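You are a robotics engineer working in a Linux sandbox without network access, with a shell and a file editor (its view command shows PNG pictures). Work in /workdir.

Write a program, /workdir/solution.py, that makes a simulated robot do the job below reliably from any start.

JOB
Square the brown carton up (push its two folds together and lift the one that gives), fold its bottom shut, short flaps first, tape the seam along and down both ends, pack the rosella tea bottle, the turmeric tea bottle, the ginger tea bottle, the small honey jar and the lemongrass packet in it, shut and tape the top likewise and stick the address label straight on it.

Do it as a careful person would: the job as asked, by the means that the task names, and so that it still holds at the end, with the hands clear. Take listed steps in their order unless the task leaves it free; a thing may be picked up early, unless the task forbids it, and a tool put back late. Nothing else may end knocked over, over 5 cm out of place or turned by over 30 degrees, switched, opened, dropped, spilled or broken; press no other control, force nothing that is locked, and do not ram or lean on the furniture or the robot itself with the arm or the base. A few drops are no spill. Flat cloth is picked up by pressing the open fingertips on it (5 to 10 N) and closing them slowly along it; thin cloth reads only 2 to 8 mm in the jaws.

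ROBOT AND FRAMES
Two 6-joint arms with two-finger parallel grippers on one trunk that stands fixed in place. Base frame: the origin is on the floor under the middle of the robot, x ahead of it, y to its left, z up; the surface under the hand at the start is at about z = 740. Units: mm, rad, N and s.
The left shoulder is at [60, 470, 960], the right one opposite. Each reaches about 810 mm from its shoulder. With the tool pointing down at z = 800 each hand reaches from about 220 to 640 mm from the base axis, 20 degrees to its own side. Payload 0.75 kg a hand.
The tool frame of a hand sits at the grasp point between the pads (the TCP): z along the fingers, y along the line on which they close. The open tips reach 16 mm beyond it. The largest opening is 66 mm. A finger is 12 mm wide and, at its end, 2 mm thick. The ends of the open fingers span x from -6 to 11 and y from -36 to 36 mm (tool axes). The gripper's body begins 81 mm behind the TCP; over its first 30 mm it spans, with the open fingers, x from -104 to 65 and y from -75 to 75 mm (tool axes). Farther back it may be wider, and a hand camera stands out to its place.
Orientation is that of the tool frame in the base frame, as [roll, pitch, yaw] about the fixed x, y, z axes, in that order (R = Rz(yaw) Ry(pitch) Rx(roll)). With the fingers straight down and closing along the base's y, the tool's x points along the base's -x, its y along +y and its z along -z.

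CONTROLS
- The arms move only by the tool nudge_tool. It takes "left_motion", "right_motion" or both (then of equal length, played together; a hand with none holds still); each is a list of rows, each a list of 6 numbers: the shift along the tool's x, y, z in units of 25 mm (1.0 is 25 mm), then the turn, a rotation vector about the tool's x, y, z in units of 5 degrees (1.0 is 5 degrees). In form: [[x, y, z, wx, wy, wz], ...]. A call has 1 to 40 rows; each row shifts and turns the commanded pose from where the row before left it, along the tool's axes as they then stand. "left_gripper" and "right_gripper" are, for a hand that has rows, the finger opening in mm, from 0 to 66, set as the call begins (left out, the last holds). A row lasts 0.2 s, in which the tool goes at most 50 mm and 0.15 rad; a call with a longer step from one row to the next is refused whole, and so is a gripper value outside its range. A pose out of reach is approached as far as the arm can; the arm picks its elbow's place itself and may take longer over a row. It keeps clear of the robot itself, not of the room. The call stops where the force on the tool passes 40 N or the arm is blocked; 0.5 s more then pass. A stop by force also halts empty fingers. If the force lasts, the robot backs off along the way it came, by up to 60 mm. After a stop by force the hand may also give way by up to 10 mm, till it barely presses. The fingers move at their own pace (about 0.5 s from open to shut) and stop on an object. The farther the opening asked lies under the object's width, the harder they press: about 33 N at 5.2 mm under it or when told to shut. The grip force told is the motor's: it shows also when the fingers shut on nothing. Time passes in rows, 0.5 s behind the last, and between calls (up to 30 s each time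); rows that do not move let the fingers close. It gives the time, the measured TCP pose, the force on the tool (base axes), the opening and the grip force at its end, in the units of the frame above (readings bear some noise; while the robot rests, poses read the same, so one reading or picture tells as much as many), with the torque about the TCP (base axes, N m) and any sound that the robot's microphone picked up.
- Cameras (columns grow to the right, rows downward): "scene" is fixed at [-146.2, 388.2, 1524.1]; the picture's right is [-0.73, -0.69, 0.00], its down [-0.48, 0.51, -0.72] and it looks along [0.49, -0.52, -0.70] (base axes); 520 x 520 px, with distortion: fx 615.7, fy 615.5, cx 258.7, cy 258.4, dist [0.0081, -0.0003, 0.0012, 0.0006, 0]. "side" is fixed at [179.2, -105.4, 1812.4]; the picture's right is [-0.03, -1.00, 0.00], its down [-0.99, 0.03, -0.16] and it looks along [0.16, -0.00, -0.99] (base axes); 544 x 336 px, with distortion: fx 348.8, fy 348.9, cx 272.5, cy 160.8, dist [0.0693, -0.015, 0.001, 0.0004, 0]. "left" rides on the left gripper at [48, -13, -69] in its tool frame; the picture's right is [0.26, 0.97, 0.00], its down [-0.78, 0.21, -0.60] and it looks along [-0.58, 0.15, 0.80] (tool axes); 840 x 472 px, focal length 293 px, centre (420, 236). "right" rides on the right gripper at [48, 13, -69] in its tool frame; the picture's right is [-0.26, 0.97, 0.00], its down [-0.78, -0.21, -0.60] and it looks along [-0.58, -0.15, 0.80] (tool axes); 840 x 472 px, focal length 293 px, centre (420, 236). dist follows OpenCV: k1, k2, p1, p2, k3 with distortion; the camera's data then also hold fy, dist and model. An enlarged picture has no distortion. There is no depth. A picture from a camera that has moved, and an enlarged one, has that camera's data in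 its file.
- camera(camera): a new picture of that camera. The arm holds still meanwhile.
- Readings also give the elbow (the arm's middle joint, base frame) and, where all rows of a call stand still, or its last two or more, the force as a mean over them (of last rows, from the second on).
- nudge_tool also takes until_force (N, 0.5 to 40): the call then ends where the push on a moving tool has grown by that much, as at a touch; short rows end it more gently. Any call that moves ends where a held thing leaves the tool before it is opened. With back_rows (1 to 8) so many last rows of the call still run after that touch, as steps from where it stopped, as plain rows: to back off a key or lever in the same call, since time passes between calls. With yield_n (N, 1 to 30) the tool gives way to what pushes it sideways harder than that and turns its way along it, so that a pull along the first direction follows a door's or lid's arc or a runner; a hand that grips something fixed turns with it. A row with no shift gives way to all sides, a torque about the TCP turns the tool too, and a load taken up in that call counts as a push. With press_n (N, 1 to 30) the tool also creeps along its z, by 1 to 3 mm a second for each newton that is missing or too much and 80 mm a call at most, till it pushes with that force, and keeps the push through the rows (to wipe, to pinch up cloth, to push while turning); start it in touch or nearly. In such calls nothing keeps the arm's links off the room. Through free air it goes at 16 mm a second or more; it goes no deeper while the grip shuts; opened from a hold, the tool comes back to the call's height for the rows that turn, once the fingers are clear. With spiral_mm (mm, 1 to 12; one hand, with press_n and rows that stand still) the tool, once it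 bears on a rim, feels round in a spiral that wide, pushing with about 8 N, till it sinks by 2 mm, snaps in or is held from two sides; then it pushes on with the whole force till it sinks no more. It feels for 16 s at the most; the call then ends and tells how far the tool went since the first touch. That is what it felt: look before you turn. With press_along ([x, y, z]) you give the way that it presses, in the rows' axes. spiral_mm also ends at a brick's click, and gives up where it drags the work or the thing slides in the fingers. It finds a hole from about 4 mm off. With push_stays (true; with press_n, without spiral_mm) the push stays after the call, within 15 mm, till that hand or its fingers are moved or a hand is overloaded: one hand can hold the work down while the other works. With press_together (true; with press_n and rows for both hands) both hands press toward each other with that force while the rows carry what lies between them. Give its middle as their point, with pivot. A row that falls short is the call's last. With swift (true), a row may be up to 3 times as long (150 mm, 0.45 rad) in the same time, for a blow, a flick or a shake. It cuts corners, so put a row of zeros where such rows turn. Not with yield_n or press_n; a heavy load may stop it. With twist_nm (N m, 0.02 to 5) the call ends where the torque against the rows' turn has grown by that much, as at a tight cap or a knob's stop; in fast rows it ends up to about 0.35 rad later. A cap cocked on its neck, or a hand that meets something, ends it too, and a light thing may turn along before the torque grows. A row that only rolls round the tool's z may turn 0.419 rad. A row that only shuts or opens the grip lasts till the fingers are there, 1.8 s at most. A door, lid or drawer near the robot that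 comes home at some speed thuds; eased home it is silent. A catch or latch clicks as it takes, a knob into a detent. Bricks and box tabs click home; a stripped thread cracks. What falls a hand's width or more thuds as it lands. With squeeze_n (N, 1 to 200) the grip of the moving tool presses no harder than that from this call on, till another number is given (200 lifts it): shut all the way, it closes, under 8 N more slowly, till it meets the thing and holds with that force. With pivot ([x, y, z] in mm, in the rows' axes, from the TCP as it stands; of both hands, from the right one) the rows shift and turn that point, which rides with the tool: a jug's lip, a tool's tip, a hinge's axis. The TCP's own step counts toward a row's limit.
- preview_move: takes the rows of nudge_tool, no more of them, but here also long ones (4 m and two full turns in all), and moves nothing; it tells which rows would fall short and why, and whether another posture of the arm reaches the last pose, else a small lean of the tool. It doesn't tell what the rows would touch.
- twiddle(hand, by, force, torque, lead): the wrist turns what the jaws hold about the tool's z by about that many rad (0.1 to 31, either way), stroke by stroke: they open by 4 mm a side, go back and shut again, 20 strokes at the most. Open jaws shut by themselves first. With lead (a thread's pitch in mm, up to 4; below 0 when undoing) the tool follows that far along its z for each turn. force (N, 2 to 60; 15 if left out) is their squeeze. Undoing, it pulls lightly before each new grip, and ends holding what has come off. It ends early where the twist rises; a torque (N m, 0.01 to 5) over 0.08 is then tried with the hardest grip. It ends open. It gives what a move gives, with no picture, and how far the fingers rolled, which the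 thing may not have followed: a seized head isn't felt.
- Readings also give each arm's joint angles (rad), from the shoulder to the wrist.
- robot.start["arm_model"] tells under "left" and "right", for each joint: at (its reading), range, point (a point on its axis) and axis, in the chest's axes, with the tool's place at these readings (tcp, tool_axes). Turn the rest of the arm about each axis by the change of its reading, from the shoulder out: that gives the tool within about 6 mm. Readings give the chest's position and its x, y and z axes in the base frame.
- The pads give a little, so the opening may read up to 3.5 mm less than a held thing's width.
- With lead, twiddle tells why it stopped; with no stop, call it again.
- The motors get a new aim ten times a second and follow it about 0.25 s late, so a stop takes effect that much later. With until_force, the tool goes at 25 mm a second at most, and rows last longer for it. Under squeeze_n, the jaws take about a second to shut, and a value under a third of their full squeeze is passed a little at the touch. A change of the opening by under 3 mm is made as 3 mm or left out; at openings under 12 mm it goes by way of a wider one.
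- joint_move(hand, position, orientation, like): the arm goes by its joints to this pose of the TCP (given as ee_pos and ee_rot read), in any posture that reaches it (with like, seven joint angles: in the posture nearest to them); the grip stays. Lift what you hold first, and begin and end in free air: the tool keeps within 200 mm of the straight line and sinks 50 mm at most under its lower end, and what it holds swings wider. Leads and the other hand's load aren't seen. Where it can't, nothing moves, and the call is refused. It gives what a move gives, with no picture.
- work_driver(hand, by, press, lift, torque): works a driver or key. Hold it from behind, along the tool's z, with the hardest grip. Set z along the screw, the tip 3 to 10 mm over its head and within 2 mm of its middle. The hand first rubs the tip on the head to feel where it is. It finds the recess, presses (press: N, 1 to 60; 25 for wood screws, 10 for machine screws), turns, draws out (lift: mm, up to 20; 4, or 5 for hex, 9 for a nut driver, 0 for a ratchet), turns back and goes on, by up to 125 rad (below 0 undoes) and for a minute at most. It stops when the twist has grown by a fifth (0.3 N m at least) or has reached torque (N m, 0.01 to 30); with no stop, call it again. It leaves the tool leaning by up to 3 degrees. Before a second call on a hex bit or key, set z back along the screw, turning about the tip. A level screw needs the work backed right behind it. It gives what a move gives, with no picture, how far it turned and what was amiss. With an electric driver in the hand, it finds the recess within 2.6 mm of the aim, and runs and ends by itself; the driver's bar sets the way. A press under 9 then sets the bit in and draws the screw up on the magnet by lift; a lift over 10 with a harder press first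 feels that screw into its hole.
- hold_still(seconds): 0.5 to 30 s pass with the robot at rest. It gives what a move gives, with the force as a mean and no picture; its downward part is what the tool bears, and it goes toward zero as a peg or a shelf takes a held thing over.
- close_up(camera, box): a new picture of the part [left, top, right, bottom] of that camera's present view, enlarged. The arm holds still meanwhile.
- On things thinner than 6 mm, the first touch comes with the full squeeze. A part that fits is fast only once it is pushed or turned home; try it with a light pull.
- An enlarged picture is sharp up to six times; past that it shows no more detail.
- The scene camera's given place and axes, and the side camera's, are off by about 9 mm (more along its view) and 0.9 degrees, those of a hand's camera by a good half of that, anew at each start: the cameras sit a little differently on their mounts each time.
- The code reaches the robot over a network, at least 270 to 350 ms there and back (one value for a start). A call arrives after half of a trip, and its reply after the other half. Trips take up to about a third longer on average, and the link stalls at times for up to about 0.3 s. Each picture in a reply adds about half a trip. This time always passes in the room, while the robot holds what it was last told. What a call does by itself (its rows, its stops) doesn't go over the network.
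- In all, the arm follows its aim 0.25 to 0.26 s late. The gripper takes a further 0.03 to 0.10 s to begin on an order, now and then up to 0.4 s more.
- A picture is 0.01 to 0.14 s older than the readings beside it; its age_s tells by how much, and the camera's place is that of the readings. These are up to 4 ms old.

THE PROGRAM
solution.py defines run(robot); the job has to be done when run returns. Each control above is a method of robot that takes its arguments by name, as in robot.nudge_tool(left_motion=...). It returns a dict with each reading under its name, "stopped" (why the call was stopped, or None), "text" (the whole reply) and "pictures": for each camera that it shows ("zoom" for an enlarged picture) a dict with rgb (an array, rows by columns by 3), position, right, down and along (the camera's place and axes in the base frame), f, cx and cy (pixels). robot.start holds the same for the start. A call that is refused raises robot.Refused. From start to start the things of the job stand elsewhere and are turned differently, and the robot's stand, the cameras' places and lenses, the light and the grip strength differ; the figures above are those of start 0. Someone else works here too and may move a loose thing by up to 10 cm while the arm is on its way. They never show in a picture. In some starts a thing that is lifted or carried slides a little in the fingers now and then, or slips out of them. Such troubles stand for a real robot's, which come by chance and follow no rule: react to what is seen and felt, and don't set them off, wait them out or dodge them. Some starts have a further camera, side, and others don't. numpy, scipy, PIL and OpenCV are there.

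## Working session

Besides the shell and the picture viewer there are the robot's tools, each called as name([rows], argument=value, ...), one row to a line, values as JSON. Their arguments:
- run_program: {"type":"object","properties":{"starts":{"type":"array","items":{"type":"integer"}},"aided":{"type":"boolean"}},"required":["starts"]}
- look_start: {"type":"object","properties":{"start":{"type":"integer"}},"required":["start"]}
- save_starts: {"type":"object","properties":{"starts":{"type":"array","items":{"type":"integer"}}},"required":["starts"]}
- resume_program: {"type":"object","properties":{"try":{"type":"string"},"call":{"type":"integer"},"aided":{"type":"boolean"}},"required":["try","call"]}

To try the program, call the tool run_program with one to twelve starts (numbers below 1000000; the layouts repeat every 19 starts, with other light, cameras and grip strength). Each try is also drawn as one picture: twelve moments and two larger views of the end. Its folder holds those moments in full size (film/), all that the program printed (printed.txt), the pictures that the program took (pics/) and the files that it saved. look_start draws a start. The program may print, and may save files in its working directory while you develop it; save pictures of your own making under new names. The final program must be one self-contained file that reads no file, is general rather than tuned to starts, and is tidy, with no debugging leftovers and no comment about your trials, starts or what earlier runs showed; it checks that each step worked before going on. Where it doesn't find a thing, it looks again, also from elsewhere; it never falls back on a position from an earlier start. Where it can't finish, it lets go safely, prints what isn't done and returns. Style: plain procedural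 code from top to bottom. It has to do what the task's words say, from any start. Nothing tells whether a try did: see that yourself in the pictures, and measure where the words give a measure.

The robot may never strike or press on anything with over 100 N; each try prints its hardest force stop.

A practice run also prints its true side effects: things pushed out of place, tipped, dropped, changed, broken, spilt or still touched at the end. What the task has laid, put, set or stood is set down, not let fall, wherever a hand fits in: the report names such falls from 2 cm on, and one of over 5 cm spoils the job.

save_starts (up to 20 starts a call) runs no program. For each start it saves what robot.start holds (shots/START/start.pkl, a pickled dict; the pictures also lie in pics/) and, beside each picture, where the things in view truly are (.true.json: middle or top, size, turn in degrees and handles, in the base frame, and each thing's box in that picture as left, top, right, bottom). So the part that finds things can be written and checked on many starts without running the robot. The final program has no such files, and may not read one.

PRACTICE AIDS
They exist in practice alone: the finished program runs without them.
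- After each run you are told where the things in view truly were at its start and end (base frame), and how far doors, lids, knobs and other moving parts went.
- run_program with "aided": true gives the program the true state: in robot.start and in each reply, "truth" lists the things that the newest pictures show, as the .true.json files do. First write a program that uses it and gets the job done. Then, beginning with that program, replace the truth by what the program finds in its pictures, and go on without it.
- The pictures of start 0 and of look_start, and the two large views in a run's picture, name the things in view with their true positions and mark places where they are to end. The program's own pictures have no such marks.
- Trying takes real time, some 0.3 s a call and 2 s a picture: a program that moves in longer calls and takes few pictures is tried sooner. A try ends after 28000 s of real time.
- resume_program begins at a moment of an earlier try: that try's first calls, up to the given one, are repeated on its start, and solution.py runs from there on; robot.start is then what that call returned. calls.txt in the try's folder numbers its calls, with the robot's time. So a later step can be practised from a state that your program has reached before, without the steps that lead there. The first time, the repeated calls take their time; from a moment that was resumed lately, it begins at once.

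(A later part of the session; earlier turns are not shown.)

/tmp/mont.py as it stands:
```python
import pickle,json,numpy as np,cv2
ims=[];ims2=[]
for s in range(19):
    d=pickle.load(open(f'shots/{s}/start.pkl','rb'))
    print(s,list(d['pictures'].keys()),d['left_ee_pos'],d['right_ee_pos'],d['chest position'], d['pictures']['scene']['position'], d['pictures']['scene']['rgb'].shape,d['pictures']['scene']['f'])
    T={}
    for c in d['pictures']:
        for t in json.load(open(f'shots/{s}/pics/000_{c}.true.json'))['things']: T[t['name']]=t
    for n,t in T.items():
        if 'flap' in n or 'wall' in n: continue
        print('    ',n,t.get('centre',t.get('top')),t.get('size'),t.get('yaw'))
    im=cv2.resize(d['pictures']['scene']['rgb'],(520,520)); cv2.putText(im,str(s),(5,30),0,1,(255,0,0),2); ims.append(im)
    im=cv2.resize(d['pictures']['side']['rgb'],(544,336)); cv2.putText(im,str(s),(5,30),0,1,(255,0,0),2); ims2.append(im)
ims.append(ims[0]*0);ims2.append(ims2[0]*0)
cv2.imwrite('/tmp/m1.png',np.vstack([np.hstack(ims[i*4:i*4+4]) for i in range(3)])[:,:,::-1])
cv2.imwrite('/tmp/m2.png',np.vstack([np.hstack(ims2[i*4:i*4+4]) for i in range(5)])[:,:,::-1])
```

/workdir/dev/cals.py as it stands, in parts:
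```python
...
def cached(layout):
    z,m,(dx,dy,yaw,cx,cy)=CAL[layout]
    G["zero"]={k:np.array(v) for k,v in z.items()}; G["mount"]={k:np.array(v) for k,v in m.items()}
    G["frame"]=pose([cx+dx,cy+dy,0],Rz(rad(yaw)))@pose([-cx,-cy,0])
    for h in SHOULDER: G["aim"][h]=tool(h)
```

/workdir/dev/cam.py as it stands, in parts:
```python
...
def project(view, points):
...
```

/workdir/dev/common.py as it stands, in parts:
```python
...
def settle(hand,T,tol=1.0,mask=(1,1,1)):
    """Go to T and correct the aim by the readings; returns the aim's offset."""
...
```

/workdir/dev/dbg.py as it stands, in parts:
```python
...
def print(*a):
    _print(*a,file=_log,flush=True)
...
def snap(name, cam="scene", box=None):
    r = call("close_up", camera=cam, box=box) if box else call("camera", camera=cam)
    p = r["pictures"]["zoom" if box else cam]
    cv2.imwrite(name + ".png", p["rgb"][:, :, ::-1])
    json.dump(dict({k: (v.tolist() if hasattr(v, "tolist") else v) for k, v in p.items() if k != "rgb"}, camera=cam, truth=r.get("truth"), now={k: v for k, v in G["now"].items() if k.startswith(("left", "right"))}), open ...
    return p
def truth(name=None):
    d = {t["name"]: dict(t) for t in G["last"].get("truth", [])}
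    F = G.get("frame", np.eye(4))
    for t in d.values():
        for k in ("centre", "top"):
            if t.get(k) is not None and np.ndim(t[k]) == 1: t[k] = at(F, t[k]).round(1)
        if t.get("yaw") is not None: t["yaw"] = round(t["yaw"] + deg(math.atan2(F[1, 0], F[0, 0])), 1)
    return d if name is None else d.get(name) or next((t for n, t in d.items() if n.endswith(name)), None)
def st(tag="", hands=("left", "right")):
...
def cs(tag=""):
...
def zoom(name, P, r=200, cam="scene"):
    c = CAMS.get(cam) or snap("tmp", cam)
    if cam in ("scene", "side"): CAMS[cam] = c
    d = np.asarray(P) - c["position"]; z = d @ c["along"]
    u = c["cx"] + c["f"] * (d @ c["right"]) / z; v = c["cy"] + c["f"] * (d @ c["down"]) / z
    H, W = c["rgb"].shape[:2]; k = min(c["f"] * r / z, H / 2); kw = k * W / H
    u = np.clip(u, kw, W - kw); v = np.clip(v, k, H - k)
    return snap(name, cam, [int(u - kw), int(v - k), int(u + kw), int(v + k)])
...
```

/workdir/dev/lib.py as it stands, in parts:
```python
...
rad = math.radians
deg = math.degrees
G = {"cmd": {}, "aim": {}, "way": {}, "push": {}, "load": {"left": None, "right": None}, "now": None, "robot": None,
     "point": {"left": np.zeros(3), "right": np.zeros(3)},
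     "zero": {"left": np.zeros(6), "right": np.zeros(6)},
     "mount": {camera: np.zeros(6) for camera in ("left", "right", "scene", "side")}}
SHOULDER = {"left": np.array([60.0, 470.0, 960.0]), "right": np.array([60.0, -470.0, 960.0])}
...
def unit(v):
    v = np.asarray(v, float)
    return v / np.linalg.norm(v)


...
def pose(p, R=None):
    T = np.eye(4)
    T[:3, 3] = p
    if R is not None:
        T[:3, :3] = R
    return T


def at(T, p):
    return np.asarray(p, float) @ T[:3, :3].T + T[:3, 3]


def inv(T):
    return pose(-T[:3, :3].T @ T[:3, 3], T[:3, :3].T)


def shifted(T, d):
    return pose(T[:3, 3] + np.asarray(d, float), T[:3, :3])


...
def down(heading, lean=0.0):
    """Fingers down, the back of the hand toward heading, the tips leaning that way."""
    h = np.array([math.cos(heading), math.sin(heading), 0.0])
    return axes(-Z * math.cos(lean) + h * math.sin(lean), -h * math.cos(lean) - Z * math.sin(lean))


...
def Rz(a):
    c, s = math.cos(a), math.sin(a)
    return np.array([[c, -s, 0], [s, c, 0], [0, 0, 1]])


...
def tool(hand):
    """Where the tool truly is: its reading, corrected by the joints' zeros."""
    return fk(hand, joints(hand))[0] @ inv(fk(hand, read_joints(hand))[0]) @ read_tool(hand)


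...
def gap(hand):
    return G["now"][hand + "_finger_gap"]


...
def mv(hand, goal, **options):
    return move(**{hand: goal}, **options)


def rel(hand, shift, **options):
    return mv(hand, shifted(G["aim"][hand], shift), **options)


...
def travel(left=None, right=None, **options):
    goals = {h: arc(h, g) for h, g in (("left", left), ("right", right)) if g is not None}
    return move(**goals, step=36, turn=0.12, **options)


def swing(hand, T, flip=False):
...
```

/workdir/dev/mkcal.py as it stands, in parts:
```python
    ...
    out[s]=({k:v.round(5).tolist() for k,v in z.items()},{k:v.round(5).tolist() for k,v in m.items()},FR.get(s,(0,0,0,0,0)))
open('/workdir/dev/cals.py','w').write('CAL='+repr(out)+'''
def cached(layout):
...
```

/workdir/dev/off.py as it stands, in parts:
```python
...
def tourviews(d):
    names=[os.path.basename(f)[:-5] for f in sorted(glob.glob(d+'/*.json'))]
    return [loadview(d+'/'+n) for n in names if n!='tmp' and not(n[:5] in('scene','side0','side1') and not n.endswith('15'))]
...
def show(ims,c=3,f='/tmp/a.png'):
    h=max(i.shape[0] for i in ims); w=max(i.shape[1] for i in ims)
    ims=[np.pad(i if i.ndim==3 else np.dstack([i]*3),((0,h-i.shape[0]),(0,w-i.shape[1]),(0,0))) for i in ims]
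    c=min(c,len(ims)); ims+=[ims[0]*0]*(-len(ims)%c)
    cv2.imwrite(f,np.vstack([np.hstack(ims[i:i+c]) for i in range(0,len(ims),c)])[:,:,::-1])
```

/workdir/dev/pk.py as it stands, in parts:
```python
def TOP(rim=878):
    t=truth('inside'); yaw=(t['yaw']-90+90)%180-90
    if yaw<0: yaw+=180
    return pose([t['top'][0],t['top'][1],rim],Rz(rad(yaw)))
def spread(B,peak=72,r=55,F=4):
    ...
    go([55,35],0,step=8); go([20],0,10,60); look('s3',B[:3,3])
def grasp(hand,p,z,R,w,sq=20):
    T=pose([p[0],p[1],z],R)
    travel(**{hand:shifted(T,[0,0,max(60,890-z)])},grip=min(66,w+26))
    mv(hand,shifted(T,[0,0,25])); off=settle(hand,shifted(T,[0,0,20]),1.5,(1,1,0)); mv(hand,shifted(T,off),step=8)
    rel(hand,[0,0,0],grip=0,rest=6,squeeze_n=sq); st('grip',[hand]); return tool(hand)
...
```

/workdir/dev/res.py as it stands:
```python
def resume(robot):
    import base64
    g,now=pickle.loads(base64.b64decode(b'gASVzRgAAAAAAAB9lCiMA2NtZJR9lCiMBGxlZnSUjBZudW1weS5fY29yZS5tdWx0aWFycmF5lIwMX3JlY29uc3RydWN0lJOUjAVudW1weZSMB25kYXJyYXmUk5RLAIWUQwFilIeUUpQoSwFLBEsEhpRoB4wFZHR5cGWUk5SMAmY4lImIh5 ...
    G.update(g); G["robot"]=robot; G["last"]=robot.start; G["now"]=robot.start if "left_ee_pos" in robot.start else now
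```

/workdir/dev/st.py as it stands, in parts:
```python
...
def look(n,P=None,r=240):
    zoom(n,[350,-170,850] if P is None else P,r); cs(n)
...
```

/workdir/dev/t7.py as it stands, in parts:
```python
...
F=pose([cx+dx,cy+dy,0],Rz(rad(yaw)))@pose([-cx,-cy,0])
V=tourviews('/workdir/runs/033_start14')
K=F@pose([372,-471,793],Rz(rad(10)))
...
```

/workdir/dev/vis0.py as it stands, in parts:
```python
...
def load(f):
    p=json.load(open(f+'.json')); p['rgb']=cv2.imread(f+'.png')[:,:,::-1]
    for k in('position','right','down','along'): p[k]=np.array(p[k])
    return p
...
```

```bash
cd /workdir/dev
python3 - <<'E'
s=open('pk.py').read()
i=s.index('def grasp')
s=s[:i]+'''def grasp(hand,n,off,z,R,w,sq=20):
    for k in range(3):
        snap('tmp','side'); p=np.array(good(n)['centre'])+off
        T=pose([p[0],p[1],z],R)
        travel(**{hand:shifted(T,[0,0,70])},grip=min(66,w+26))
        o=settle(hand,shifted(T,[0,0,22]),1.5,(1,1,0)); snap('tmp',hand)
        if np.linalg.norm((np.array(good(n)['centre'])+off-p)[:2])<4: break
        mv(hand,shifted(T,[0,0,70]))
    mv(hand,shifted(T,o),step=8)
    rel(hand,[0,0,0],grip=0,rest=6,squeeze_n=sq); st('grip',[hand]); return T
GOODS={'small honey jar':(50,64),'lemongrass packet':(45,60),'rosella tea bottle':(39,111),'turmeric tea bottle':(39,111),'ginger tea bottle':(39,111)}
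def good(n):
    t=truth(n); print('   ',n,t and (t['centre'],t['yaw'],t['tilt'])); return t
def stage(n,S=(275,50)):
    w,h=GOODS[n]; snap('tmp','side'); t=good(n); p=t['centre']; d=np.array(p)-SHOULDER['left']; hd=math.atan2(d[1],d[0]); hs=rad(-60)
    if 'packet' in n:
        hd=hd+(rad(t['yaw'])-hd+math.pi/2)%math.pi-math.pi/2; hs=rad(67-180)
    z=740+h-(4 if h<100 else 6)
    grasp('left',n,0,z,down(hd),w)
    rel('left',[0,0,125],step=15)
    T=pose([*S,z],down(hs)); travel(left=pose([*S,G['aim']['left'][2,3]],down(hs)))
    mv('left',shifted(T,[0,0,12]),step=15); mv('left',shifted(T,[0,0,-2]),step=4); st('set',['left'])
    rel('left',[0,0,0],grip=min(66,w+20),rest=4); mv('left',shifted(T,[0,0,900-z]))
    travel(left=pose([330,330,950],down(rad(-30))))
def pack(n,spot,heading,lean):
    w,h=GOODS[n]; snap('tmp','side'); t=good(n); p=t['centre']; d=np.array(p)-SHOULDER['right']; hd=math.atan2(d[1],d[0]); off=np.zeros(3)
    if 'packet' in n: hd=hd+(rad(t['yaw'])-hd+math.pi/2)%math.pi-math.pi/2; off=Rz(hd)@[24,0,0]
    z=740+h+(1 if h<100 else -3); lean=rad(lean)
    travel(right=pose([310,-20,1010],down(hd,rad(22))))
    p=grasp('right',n,off,z,down(hd,lean),w)[:3,3]; z=tool('right')[2,3]
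    up=953+h+8
    mv('right',[pose([p[0],p[1],900],down(hd,lean)),pose([p[0]-10,p[1]-25,up],down(hd,rad(20)))],step=15); snap('tmp','side'); good(n); B=TOP()
    R=B[:3,:3]@down(rad(heading),lean); T=pose(np.r_[at(B,[*spot,0])[:2],z+(7 if abs(spot[1])>30 else 4)],R)
    travel(right=shifted(T,[0,0,up-z-7])); o=settle('right',shifted(T,[0,0,150]),1.5,(1,1,0)); T=shifted(T,o)
    mv('right',shifted(T,[0,0,30]),step=12); st('in',['right']); look('p_'+n[:4],B[:3,3])
    mv('right',shifted(T,[0,0,-1]),step=4); st('set',['right']); good(n)
    rel('right',[0,0,0],grip=min(66,gap('right')+11),rest=4); mv('right',shifted(T,[0,0,1000-z]),step=15); snap('tmp','side'); t=good(n); cs(); print('   in box',at(inv(TOP()),t['centre']))
'''
open('pk.py','w').write(s)
E
cat > e32.py <<'E'
def run(robot):
    resume(robot); swing('left',G['aim']['left']); snap('tmp','side'); B=TOP(); cs()
    spread(B,78)
    travel(left=pose([330,330,950],down(rad(-30))))
    for n,spot,hd,lean in (('small honey jar',(0,-25),90,0),('lemongrass packet',(0,36),-90,0),('turmeric tea bottle',(0,-81),-90,18),('ginger tea bottle',(51,8),0,18),('rosella tea bottle',(-51,8),-180,18)):
        stage(n); pack(n,spot,hd,lean)
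    travel(right=pose([380,-470,950],down(0))); travel(left=pose([330,480,950],down(rad(0)))); zoom('z8',B[:3,3],130,'side'); look('z9',B[:3,3])
E
./build.sh common.py sq.py st.py fl.py gun.py tn.py pk.py res.py e32.py; ./dry.py 57 14 210; grep -A3 "in box" /tmp/dry/log.txt | grep box
```

```text
dry: calls 144 time 802 | last: z9 C=[ 334 -236  807] 155.8/90 bb=90.3 bt=0.1 fb=90.2 ft=0.9 lb=90 lw=87.4 rb=90 rw=87.4
   in box [ -10.1  -14.4 -102. ]
   in box [   0.1   48.3 -101.1]
   in box [  1.6 -95.4 -74.2]
   in box [ 56.5  10.3 -77.8]
   in box [-63.9  -2.6 -76.7]
```

resume_program(try="057_start14", call=210, aided=true)

```text
start 14: the program ran to its end; ended at 520 s after 48 calls; force stops 0; side effects: none; picture: runs/060_start14/film.png
truly, at the start (base frame, mm): brown carton middle [363.0, -75.0, 742.0], turned -90.0 degrees; rosella tea bottle middle [421.0, 278.0, 795.0], turned 113.0 degrees; brown carton inside top [303.0, -75.0, 818.0], turned -90.0 degrees; turmeric tea bottle middle [247.0, 180.0, 795.0], turned -92.0 degrees; ginger tea bottle middle [251.0, 255.0, 795.0], turned -106.0 degrees; small honey jar middle [316.0, 140.0, 772.0], turned 88.0 degrees; lemongrass packet middle [334.0, 259.0, 770.0], turned 87.0 degrees; address label middle [478.0, 175.0, 815.0], turned -90.0 degrees; brown carton left wall middle [363.0, -40.0, 748.0], turned to 2.0 degrees (shut 90.0, open 0.0); brown carton left bottom flap middle [263.0, -40.0, 748.0], turned to 0.0 degrees (shut 90.0, open 0.0); brown carton front bottom flap middle [259.0, -75.0, 742.0], turned to 0.0 degrees (shut 90.0, open 0.0); brown carton left top flap middle [463.0, -40.0, 748.0], turned to 0.0 degrees (shut 90.0, open 0.0); brown carton front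 top flap middle [467.0, -75.0, 742.0], turned to 0.0 degrees (shut 90.0, open 0.0); brown carton back wall middle [363.0, -225.0, 751.0], turned to 178.0 degrees (shut 90.0, open 0.0); brown carton back bottom flap middle [259.0, -225.0, 751.0], turned to 0.0 degrees (shut 90.0, open 0.0); brown carton back top flap middle [467.0, -225.0, 751.0], turned to 0.0 degrees (shut 90.0, open 0.0)
truly, at the end (base frame, mm): brown carton middle [384.0, -162.0, 907.0], turned 173.0 degrees; rosella tea bottle middle [421.0, 278.0, 795.0], turned 113.0 degrees; turmeric tea bottle middle [247.0, 180.0, 795.0], turned -92.0 degrees; ginger tea bottle middle [251.0, 255.0, 795.0], turned -106.0 degrees; small honey jar middle [355.0, 34.0, 772.0], turned 80.0 degrees; lemongrass packet middle [334.0, 259.0, 770.0], turned 87.0 degrees; address label middle [478.0, 175.0, 815.0], turned -90.0 degrees; brown carton front top flap middle [392.0, -90.0, 975.0], turned to -36.4 degrees (shut 90.0, open 0.0); brown carton right top flap middle [284.0, -24.0, 890.0], turned to -0.4 degrees (shut 90.0, open 0.0); brown carton left top flap middle [506.0, -51.0, 890.0], turned to -0.0 degrees (shut 90.0, open 0.0); brown carton right wall middle [274.0, -110.0, 841.0], turned to 87.4 degrees (shut 90.0, open 0.0); brown carton back top flap middle [398.0, 9.0, 806.0], turned to -29.6 degrees (shut 90.0, open 0.0); brown carton back wall middle [386.0, -86.0, 774.0], turned to 92.6 degrees (shut 90.0, open 0.0); brown carton front bottom flap middle [379.0, -200.0, 842.0], turned to 90.2 degrees (shut 90.0, open 0.0); brown carton right bottom flap middle [305.0, -168.0, 809.0], turned to 89.9 degrees (shut 90.0, open 0.0); brown carton left wall middle [496.0, -137.0, 840.0], turned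 to 87.4 degrees (shut 90.0, open 0.0)
truly, parts that move: brown carton left wall turns from 90 (shut) to 0 (open) degrees: 2 at the start, 2 to 87.4 on the way, 87.4 at the end; brown carton left bottom flap turns from 90 (shut) to 0 (open) degrees: 0 at the start, 0 to 0 on the way, 0 at the end; brown carton front bottom flap turns from 90 (shut) to 0 (open) degrees: 0 at the start, 0 to 90.2 on the way, 90.2 at the end; brown carton left top flap turns from 90 (shut) to 0 (open) degrees: 0 at the start, 0 to 0 on the way, -0 at the end; brown carton front top flap turns from 90 (shut) to 0 (open) degrees: 0 at the start, -74 to 0.9 on the way, -36.4 at the end; brown carton back wall turns from 90 (shut) to 0 (open) degrees: 178 at the start, 92.6 to 178 on the way, 92.6 at the end; brown carton back bottom flap turns from 90 (shut) to 0 (open) degrees: 0 at the start, 0 to 90.3 on the way, 90.2 at the end; brown carton back top flap turns from 90 (shut) to 0 (open) degrees: 0 at the start, -78 to 0.1 on the way, -29.6 at the end
```

```bash
cd /workdir/dev; ./log | cut -c1-170 | grep -v "^ C=" | uniq | tail -n +8; ./mont.py -c 4 -w 400 s2 p_smal p_lemo p_turm p_ging p_rose z8 z9
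```

```text
s2 C=[331 -237 807] 155.8/90 bb=90.3 bt=-78 fb=90.2 ft=-74 rw=87.4
o35 t=452 |l [417 -31 924] e=[-0.7 1.6 -1.1] F=[-6 9 -1] g=66 |r [301 -293 934] e=[0.1 -0.6 0.9] F=[-3 -2 -2] g=66
o20 t=454 |l [407 -52 992] e=[-2. 1.5 -2.9] F=[-6 8 -3] g=66 |r [310 -274 1002] e=[-0.7 -1.7 -1.2] F=[0 0 -5] g=66
s3 C=[331 -237 807] 155.8/90 bb=90.3 bt=-39.6 ft=-37.2 lw=87.4 rw=87.4
 small honey jar (array([316.2, 138.8, 772.]), 88.8, 0)
grip t=473 |l [316 139 800] e=[0.7 -0.2 0.3] F=[2 0 5] g=48
set t=481 |l [274 48 800] e=[-1.4 -2.2 2.1] F=[0 -1 8] g=48
 small honey jar (array([273.6, 46.1, 772.]), 80.8, 0)
 small honey jar (array([351.9, 29.3, 772.]), 82.8, 0)
grip t=515 |r [349 39 824] e=[0.1 8.2 18.7] F=[-1 0 18] g=0
 small honey jar (array([356.8, 33.4, 772.]), 80.8, 0)
["mv('right',[pose([p[0],p[1],900],down(hd,lean)),pose([p[0]-10,p[1]-25,up],down(hd,rad(20)))],step=15); snap('tmp','side'); good(n); B=TOP()", "t=truth('inside'); yaw=(t
['/workdir/runs/060_start14'] 1
```

View /tmp/a.png

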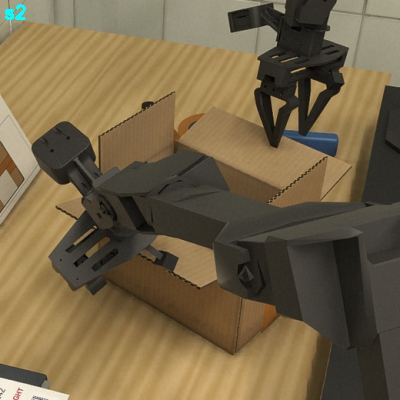

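```bash
cd /workdir/dev; sed -i "s/(('small honey jar',(0,-25),90,0),/(/" e32.py; sed -i "s/^    for n,spot/    stage('small honey jar',(440,330))\n    for n,spot/" e32.py; sed -i "s/stage('small honey jar',(440,330))/stage('small honey jar',(330,360))/" e32.py; ./build.sh common.py sq.py st.py fl.py gun.py tn.py pk.py res.py e32.py; ./dry.py 57 14 210
```

```text
dry: calls 128 time 759 | last: z9 C=[ 334 -236  807] 155.8/90 bb=90.3 bt=0.1 fb=90.2 ft=0.9 lb=90 lw=87.4 rb=90 rw=87.4
```

resume_program(try="057_start14", call=210, aided=true)

```text
start 14: the program ran to its end; ended at 773 s after 169 calls; force stops 0; side effects: none; picture: runs/061_start14/film.png
truly, at the start (base frame, mm): brown carton middle [363.0, -75.0, 742.0], turned -90.0 degrees; rosella tea bottle middle [421.0, 278.0, 795.0], turned 113.0 degrees; brown carton inside top [303.0, -75.0, 818.0], turned -90.0 degrees; turmeric tea bottle middle [247.0, 180.0, 795.0], turned -92.0 degrees; ginger tea bottle middle [251.0, 255.0, 795.0], turned -106.0 degrees; small honey jar middle [316.0, 140.0, 772.0], turned 88.0 degrees; lemongrass packet middle [334.0, 259.0, 770.0], turned 87.0 degrees; address label middle [478.0, 175.0, 815.0], turned -90.0 degrees; brown carton left wall middle [363.0, -40.0, 748.0], turned to 2.0 degrees (shut 90.0, open 0.0); brown carton left bottom flap middle [263.0, -40.0, 748.0], turned to 0.0 degrees (shut 90.0, open 0.0); brown carton front bottom flap middle [259.0, -75.0, 742.0], turned to 0.0 degrees (shut 90.0, open 0.0); brown carton left top flap middle [463.0, -40.0, 748.0], turned to 0.0 degrees (shut 90.0, open 0.0); brown carton front top flap middle [467.0, -75.0, 742.0], turned to 0.0 degrees (shut 90.0, open 0.0);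 brown carton back wall middle [363.0, -225.0, 751.0], turned to 178.0 degrees (shut 90.0, open 0.0); brown carton back bottom flap middle [259.0, -225.0, 751.0], turned to 0.0 degrees (shut 90.0, open 0.0); brown carton back top flap middle [467.0, -225.0, 751.0], turned to 0.0 degrees (shut 90.0, open 0.0)
truly, at the end (base frame, mm): brown carton middle [334.0, -268.0, 807.0], turned 163.0 degrees; rosella tea bottle middle [338.0, -246.0, 799.0], turned -93.0 degrees; turmeric tea bottle middle [432.0, -221.0, 803.0], turned -178.0 degrees; ginger tea bottle middle [367.0, -151.0, 799.0], turned -116.0 degrees; small honey jar middle [330.0, 360.0, 772.0], turned 80.0 degrees; lemongrass packet middle [302.0, -180.0, 777.0], turned -16.0 degrees; address label middle [478.0, 175.0, 815.0], turned -90.0 degrees; brown carton front top flap middle [328.0, -289.0, 904.0], turned to -36.3 degrees (shut 90.0, open 0.0); brown carton right top flap middle [246.0, -161.0, 907.0], turned to 0.0 degrees (shut 90.0, open 0.0); brown carton left top flap middle [460.0, -226.0, 907.0], turned to -0.0 degrees (shut 90.0, open 0.0); brown carton back top flap middle [380.0, -96.0, 903.0], turned to -38.6 degrees (shut 90.0, open 0.0); brown carton back wall middle [373.0, -119.0, 807.0], turned to 92.6 degrees (shut 90.0, open 0.0); brown carton right wall middle [246.0, -161.0, 807.0], turned to 87.4 degrees (shut 90.0, open 0.0); brown carton left wall middle [460.0, -226.0, 807.0], turned to 87.4 degrees (shut 90.0, open 0.0); brown carton front bottom flap middle [345.0, -231.0, 742.0], turned to 90.2 degrees (shut 90.0, open 0.0); brown carton left bottom flap middle [423.0, -216.0, 746.0], turned to 89.9 degrees (shut 90.0, open 0.0)
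truly, parts that move: brown carton left wall turns from 90 (shut) to 0 (open) degrees: 2 at the start, 2 to 87.4 on the way, 87.4 at the end; brown carton left bottom flap turns from 90 (shut) to 0 (open) degrees: 0 at the start, 0 to 90 on the way, 89.9 at the end; brown carton front bottom flap turns from 90 (shut) to 0 (open) degrees: 0 at the start, 0 to 90.2 on the way, 90.2 at the end; brown carton left top flap turns from 90 (shut) to 0 (open) degrees: 0 at the start, 0 to 0 on the way, -0 at the end; brown carton front top flap turns from 90 (shut) to 0 (open) degrees: 0 at the start, -72.9 to 0.9 on the way, -36.3 at the end; brown carton back wall turns from 90 (shut) to 0 (open) degrees: 178 at the start, 92.6 to 178 on the way, 92.6 at the end; brown carton back bottom flap turns from 90 (shut) to 0 (open) degrees: 0 at the start, 0 to 90.3 on the way, 90.2 at the end; brown carton back top flap turns from 90 (shut) to 0 (open) degrees: 0 at the start, -76.8 to 0.1 on the way, -38.6 at the end
```

```bash
cd /workdir/dev; ./log | cut -c1-170 | uniq | tail -n +21; ./mont.py -c 3 -w 480 p_lemo p_turm p_ging p_rose z8 z9
```

```text
grip t=471 |l [316 138 800] e=[-0.3 -0.9 0.1] F=[1 -1 5] g=48
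set t=480 |l [331 360 801] e=[1. 0.2 2.9] F=[-3 2 16] g=48
 lemongrass packet (array([332.5, 258. , 770.]), 87.8, 0)
 lemongrass packet (array([314.6, 179.8, 770.]), 84.8, 0)
grip t=505 |l [316 180 795] e=[1.3 0. -0.9] F=[3 -2 4] g=44
set t=513 |l [276 50 795] e=[0.8 0.1 0.9] F=[2 -1 4] g=43
 lemongrass packet (array([272.5, 50.1, 770.]), 65.8, 0)
grip t=539 |r [282 71 798] e=[-0.4 -1.2 -2.9] F=[-3 -8 2] g=43
 lemongrass packet (array([265.8, 35. , 986.]), 66.8, 20)
in t=556 |r [329 -153 834] e=[-1. -0.8 -1.1] F=[1 0 2] g=43
p_lemo C=[331 -237 807] 155.8/90 bb=90.3 bt=-39.2 fb=90.2 ft=-36.7 rb=90 rw=87.4
set t=559 |r [329 -153 806] e=[-0.6 -0.8 1.7] F=[-1 -1 9] g=43
 lemongrass packet (array([311.4, -145.3, 777.]), -23.1, 0)
 C=[331 -237 807] 155.8/90 bt=-39.2 ft=-36.7 lw=87.4 rb=90 rw=87.4
 in box [-1.6 55.6 -101.]
 turmeric tea bottle (array([246.6, 177.7, 795.]), -91.2, 0)
grip t=578 |l [246 177 844] e=[-0.7 -0.2 -1.] F=[0 -1 2] g=29
set t=587 |l [275 50 844] e=[0.1 0.4 0.7] F=[1 -3 7] g=29
 turmeric tea bottle (array([293.3, 63.4, 795.]), -94.2, 0)
grip t=611 |r [295 66 846] e=[1.2 0.9 -2.2] F=[3 6 7] g=28
 turmeric tea bottle (array([280.7, 37.2, 1021.]), -94.2, 1)
in t=627 |r [435 -202 881] e=[-1.6 -1.9 -1.6] F=[0 1 1] g=28
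p_turm C=[331 -237 807] 155.8/90 bb=90.3 bt=-39.2 fb=90.2 ft=-36.7 lb=90 lw=87.4
set t=630 |r [437 -201 853] e=[-0. -1.1 1.5] F=[-2 -1 8] g=28
 turmeric tea bottle (array([437.3, -200.5, 803.]), 174.8, 1)
 turmeric tea bottle (array([435.3, -200.5, 803.]), 175.8, 0)
 C=[331 -237 807] 155.8/90 bt=-39.2 fb=90.2 ft=-36.7 lb=90 lw=87.4
 in box [-1.2 -80. -75.]
 ginger tea bottle (array([249.5, 252.8, 795.]), -105.2, 0)
grip t=648 |l [249 252 844] e=[-0.3 -1.2 -1.] F=[2 -2 1] g=29
set t=657 |l [275 50 843] e=[-0. -0.1 0.5] F=[1 0 4] g=29
 ginger tea bottle (array([285.5, 55.3, 795.]), -116.2, 0)
grip t=681 |r [285 57 849] e=[-0.7 0.3 1.] F=[0 -2 5] g=28
 ginger tea bottle (array([275.8, 30.2, 1020.]), -117.2, 2)
in t=694 |r [375 -120 882] e=[-0.2 -1.6 -1.3] F=[1 1 3] g=28
p_ging C=[332 -240 807] 156.8/90 bb=90.2 bt=-39.2 ft=-36.7 lw=87.4 rw=87.4
set t=697 |r [376 -119 853] e=[0.9 -0.5 0.7] F=[-2 -1 6] g=28
 ginger tea bottle (array([377. , -118.4, 799.]), -117.2, 1)
 ginger tea bottle (array([378.1, -119.3, 799.]), -117.2, 0)
 C=[332 -240 807] 156.8/90 bb=90.2 bt=-39.2 ft=-36.7 lw=87.4 rw=87.4
 in box [51.3 5.4 -79.]
 rosella tea bottle (array([419.2, 278.3, 795.]), 113.8, 0)
grip t=714 |l [419 278 843] e=[-0.5 0. -1.7] F=[0 1 3] g=28
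set t=724 |l [274 49 843] e=[-0.7 -0.8 -0.4] F=[1 -1 5] g=28
 rosella tea bottle (array([275.6, 45.2, 795.]), 82.8, 0)
grip t=746 |r [279 40 845] e=[0.8 -0.5 -3.3] F=[-2 -4 3] g=28
 rosella tea bottle (array([264.9, 26. , 1025.]), 82.8, 3)
in t=764 |r [345 -229 879] e=[-1.4 1. 0.] F=[0 1 2] g=28
p_rose C=[340 -268 807] 163.8/90 bt=-38.6 fb=90.2 ft=-36.3 lw=87.4 rw=87.4
set t=767 |r [346 -229 849] e=[-0.3 1.9 1.2] F=[-1 0 6] g=28
 rosella tea bottle (array([344.8, -239.8, 800.]), -93.2, 6)
 rosella tea bottle (array([343.9, -246.9, 799.]), -92.2, 0)
 C=[340 -268 807] 163.8/90 bt=-38.6 fb=90.2 ft=-36.3 lb=89.9 lw=87.4 rw=87.4
["rel('right',[0,0,0],grip=min(66,gap('right')+11),rest=4); mv('right',shifted(T,[0,0,1000-z]),step=15); snap('tmp','side'); t=good(n); cs(); print(' ", "t=truth('inside'
['/workdir/runs/061_start14'] 4
```

View /tmp/a.png

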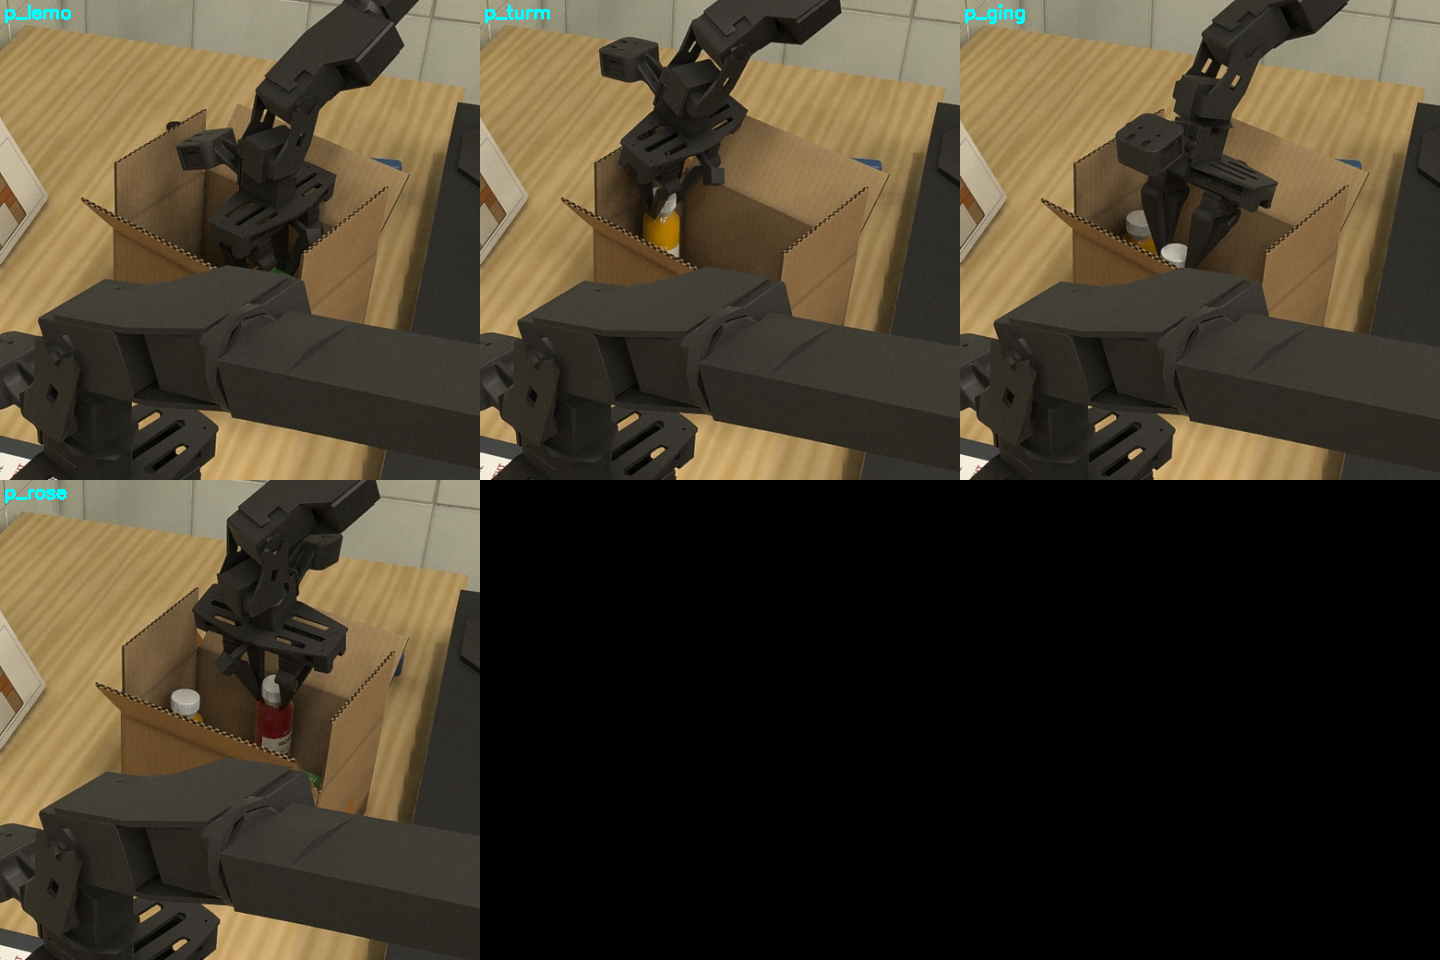

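```bash
cd /workdir/dev; cat > rv.py <<'E'
#!/usr/bin/env python3
"""rv.py run start i0 i1 thing : replay recorded replies"""
import pickle,numpy as np,sys,glob
run,start,i0,i1=map(int,sys.argv[1:5]); names=sys.argv[5:]
d=glob.glob(f'/workdir/runs/{run:03d}_start{start}')[0]
R=pickle.load(open(d+'/rec.pkl','rb')); off=len(open(d+'/calls.txt').read().strip().splitlines())-len(R)+1
np.set_printoptions(precision=0,suppress=True)
for i,r in enumerate(R):
    p=r['reply']
    if 'time_s' in p and i0<=p['time_s']<=i1:
        s=f"{i+off} {p['time_s']:.0f}"
        for h in('left','right'):
            if h+'_motion' in r['args'] or r['args'].get('hand')==h: s+=f" {h[0]}{np.array(p[h+'_ee_pos'])} F{np.array(p[h+'_contact_force'])} g{p[h+'_finger_gap']:.0f}"
        for n in names:
            t=[t for t in p.get('truth',[]) if t['name'].endswith(n) or (n in t['name'] and 'carton' not in t['name'])]
            if t: s+=f" {n}{np.array(t[0]['centre'])} {t[0].get('yaw')}/{t[0].get('tilt')}"
        print(s,p.get('heard') or '',(p.get('stopped') or '')[:60])
E
chmod +x rv.py; ./rv.py 61 14 582 600 turm; ./rv.py 61 14 745 775 rose carton
```

```text
286 582 l[276.  53. 968.] F[-5. 10. -3.] g29 turm[274.  53. 920.] -94.0/2  
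287 585 l[275.  50. 856.] F[ 0. -1.  2.] g29 turm[274.  51. 808.] -94.0/2  
288 587 l[274.  51. 843.] F[ 1. -3.  7.] g29 turm[274.  52. 796.] -94.0/2  
289 589 l[274.  51. 842.] F[0. 0. 3.] g59 turm[285.  59. 795.] -95.0/0  
290 590 l[275.  52. 900.] F[ 0. -1. -5.] g59 turm[292.  65. 796.] -95.0/0  
291 594 l[333. 338. 951.] F[ 6. -4.  2.] g59 turm[292.  65. 795.] -95.0/0  
293 598 r[ 308.  -25. 1008.] F[-3. -6. -1.] g54 turm[292.  65. 795.] -95.0/0  
368 746 r[277.  36. 844.] F[-2. -4.  3.] g28 rose[275.  46. 796.] 82.0/2 carton[ 337. -255.  807.] 162.0/90  
369 750 r[ 264.   16. 1071.] F[ 3.  8. -1.] g28 rose[ 263.   28. 1023.] 82.0/3 carton[ 337. -255.  807.] 162.0/90  
371 757 r[ 339. -231. 1070.] F[7. 6. 1.] g28 rose[ 338. -234. 1019.] -92.0/2 carton[ 337. -255.  807.] 162.0/90  
372 760 r[ 339. -231. 1000.] F[1. 1. 1.] g28 rose[ 338. -234.  949.] -92.0/2 carton[ 337. -255.  807.] 162.0/90  
373 761 r[ 341. -232. 1000.] F[ 0. -0.  0.] g28 rose[ 339. -235.  949.] -92.0/2 carton[ 337. -255.  807.] 162.0/90  
374 764 r[ 342. -233.  880.] F[0. 1. 2.] g28 rose[ 338. -240.  830.] -93.0/6 carton[ 334. -268.  807.] 163.0/90  
376 767 r[ 343. -232.  851.] F[-1. -0.  6.] g28 rose[ 339. -239.  800.] -94.0/6 carton[ 334. -268.  807.] 163.0/90  
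377 770 r[ 343. -232.  851.] F[1. 2. 1.] g39 rose[ 338. -246.  799.] -93.0/0 carton[ 334. -268.  807.] 163.0/90  
378 773 r[ 343. -233. 1006.] F[ 0.  1. -4.] g39 rose[ 338. -246.  799.] -93.0/0 carton[ 334. -268.  807.] 163.0/90  
```

```bash
cd /workdir/dev; ./rv.py 61 14 697 746 carton
```

```text
342 697 r[ 373. -122.  852.] F[-2. -1.  6.] g28 carton[ 327. -239.  807.] 156.0/90  
343 699 r[ 373. -123.  850.] F[1. 1. 3.] g40 carton[ 327. -239.  807.] 156.0/90  
344 702 r[ 373. -124. 1003.] F[ 1.  0. -4.] g40 carton[ 327. -239.  807.] 156.0/90  
348 706 l[419. 282. 914.] F[-7.  4. -1.] g65 carton[ 327. -239.  807.] 156.0/90  
349 708 l[419. 279. 866.] F[ 2. -1.  3.] g65 carton[ 327. -239.  807.] 156.0/90  
351 710 l[420. 278. 846.] F[ 2. -2.  4.] g65 carton[ 327. -239.  807.] 156.0/90  
352 714 l[418. 279. 843.] F[-0.  1.  3.] g28 carton[ 327. -239.  807.] 156.0/90  
353 716 l[419. 281. 969.] F[ 0.  0. -6.] g28 carton[ 327. -239.  807.] 156.0/90  
354 720 l[276.  52. 968.] F[-5.  9. -4.] g28 carton[ 327. -239.  807.] 156.0/90  
355 722 l[273.  51. 855.] F[-0. -2.  3.] g28 carton[ 327. -239.  807.] 156.0/90  
356 724 l[274.  50. 842.] F[ 1. -1.  5.] g28 carton[ 327. -239.  807.] 156.0/90  
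357 726 l[273.  50. 842.] F[-1.  1.  2.] g59 carton[ 327. -239.  807.] 156.0/90  
358 728 l[275.  50. 899.] F[-0. -0. -6.] g59 carton[ 327. -239.  807.] 156.0/90  
359 731 l[332. 335. 948.] F[ 6. -4.  1.] g59 carton[ 327. -239.  807.] 156.0/90  
361 734 r[ 306.  -25. 1008.] F[-4. -6. -1.] g40 carton[ 327. -239.  807.] 156.0/90  
363 736 r[274.  41. 916.] F[-4. -9. -2.] g66 carton[ 327. -239.  807.] 156.0/90  
364 739 r[272.  45. 873.] F[1. 3. 6.] g66 carton[ 335. -252.  807.] 161.0/90  
365 740 r[274.  40. 872.] F[ 3.  8. -2.] g66 carton[ 337. -255.  807.] 162.0/90  
367 742 r[277.  36. 845.] F[1. 1. 3.] g66 carton[ 337. -255.  807.] 162.0/90  
368 746 r[277.  36. 844.] F[-2. -4.  3.] g28 carton[ 337. -255.  807.] 162.0/90  
```

```bash
cd /workdir/dev
cat > /tmp/t.py <<'E'
exec(open('/workdir/dev/off.py').read()); exec(open('/workdir/dev/cals.py').read().replace('    for h in SHOULDER: G["aim"][h]=tool(h)',''))
cached(14)
vs=tourviews('/workdir/runs/033_start14'); P=at(G['frame'],[470,175,815]); out=[]
for v in vs:
    d=at(inv(v['T']),P); u=project(v,P); H,W=v['rgb'].shape[:2]
    if d[2]>0 and 40<u[0]<W-40 and 40<u[1]<H-40:
        s=v['K'][0,0]/d[2]; k=int(110*s); im=cv2.getRectSubPix(v['rgb'],(2*k,2*k),tuple(map(float,u))); el=deg(math.asin(unit(v['T'][:3,3]-P)[2]))
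        im=cv2.resize(im,(400,400),interpolation=cv2.INTER_CUBIC); cv2.putText(im,f"{v['name']} {s:.1f} el{el:.0f}",(4,18),0,.6,(0,255,255),2); out.append((s,im))
out.sort(key=lambda a:-a[0]); show([o[1] for o in out[:8]],4)
E
python3 /tmp/t.py
```

```text
Traceback (most recent call last):
  File "/tmp/t.py", line 1, in <module>
    exec(open('/workdir/dev/off.py').read()); exec(open('/workdir/dev/cals.py').read().replace('    for h in SHOULDER: G["aim"][h]=tool(h)',''))
    ~~~~^^^^^^^^^^^^^^^^^^^^^^^^^^^^^^^^^^^^
  File "<string>", line 6, in <module>
ModuleNotFoundError: No module named 'lay'
```

View /tmp/a.png

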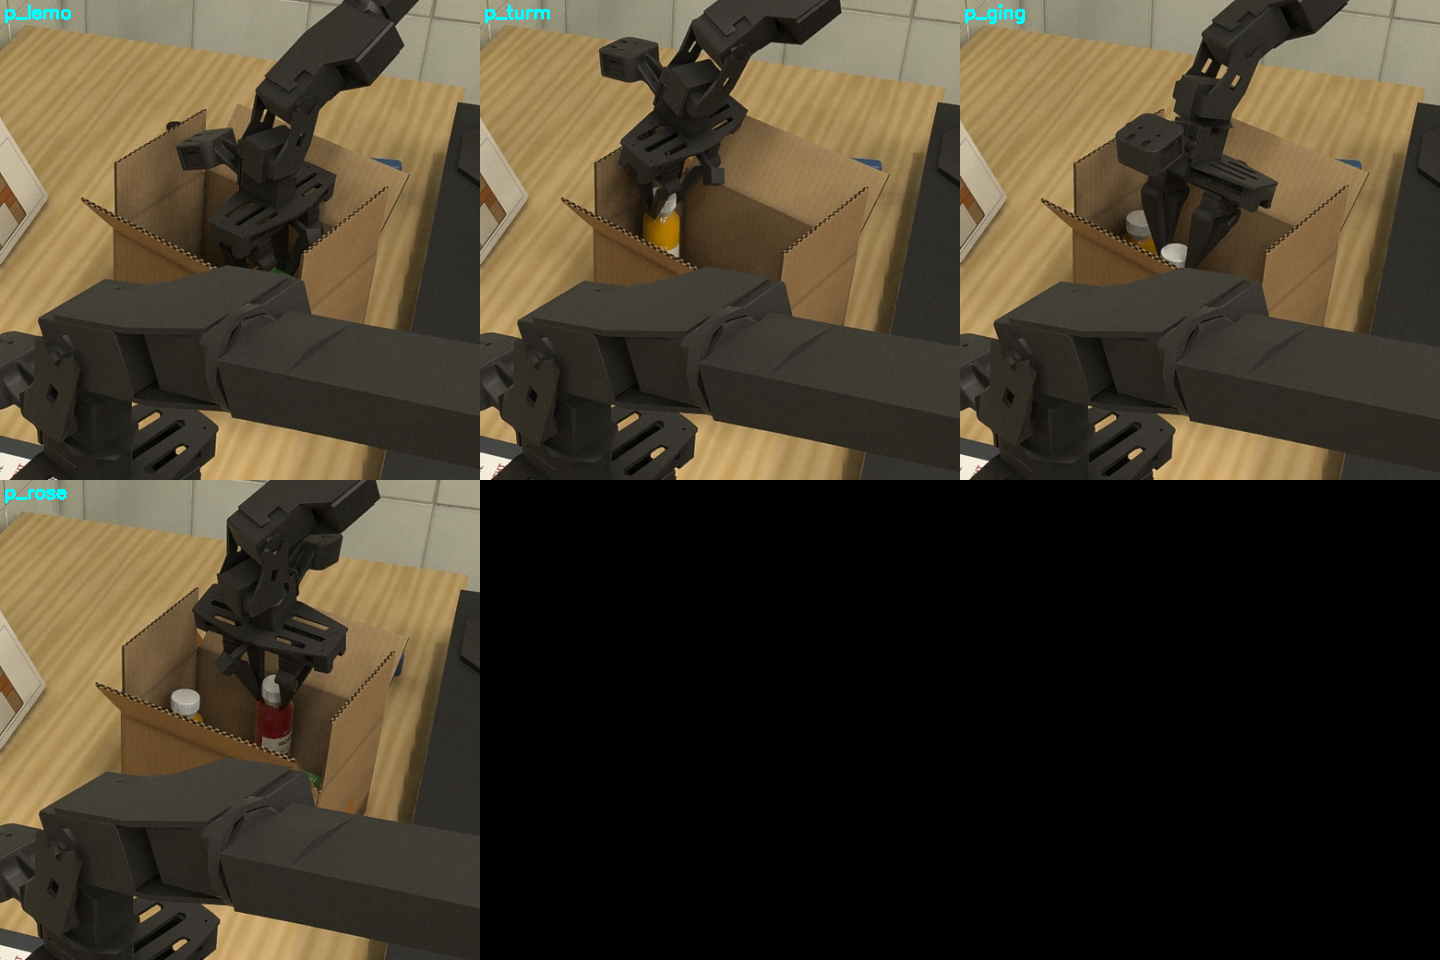

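```bash
cd /workdir/dev; PYTHONPATH=. python3 /tmp/t.py && echo ok
```

```text
Traceback (most recent call last):
  File "/tmp/t.py", line 1, in <module>
    exec(open('/workdir/dev/off.py').read()); exec(open('/workdir/dev/cals.py').read().replace('    for h in SHOULDER: G["aim"][h]=tool(h)',''))
    ~~~~^^^^^^^^^^^^^^^^^^^^^^^^^^^^^^^^^^^^
  File "<string>", line 4, in <module>
  File "lib.py", line 3, in <module>
    import cv2
ModuleNotFoundError: No module named 'cv2'
```

View /tmp/a.png

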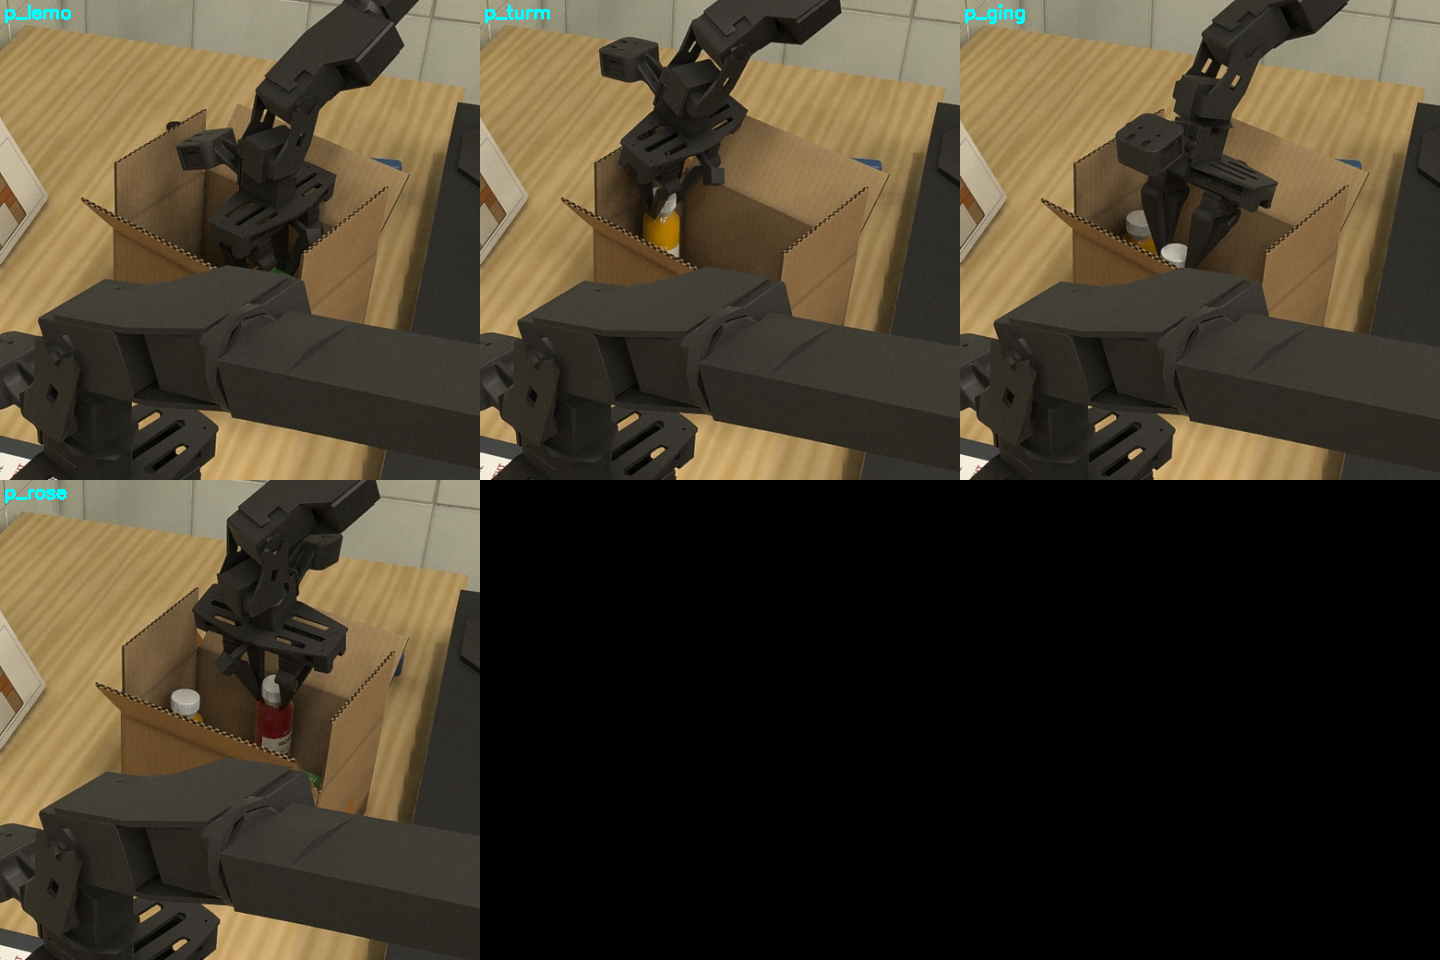

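```bash
cd /workdir/dev; sed -i '2a sys.path.insert(0,"/workdir/dev")' off.py; python3 /tmp/t.py && echo ok
```

```text
ok
```

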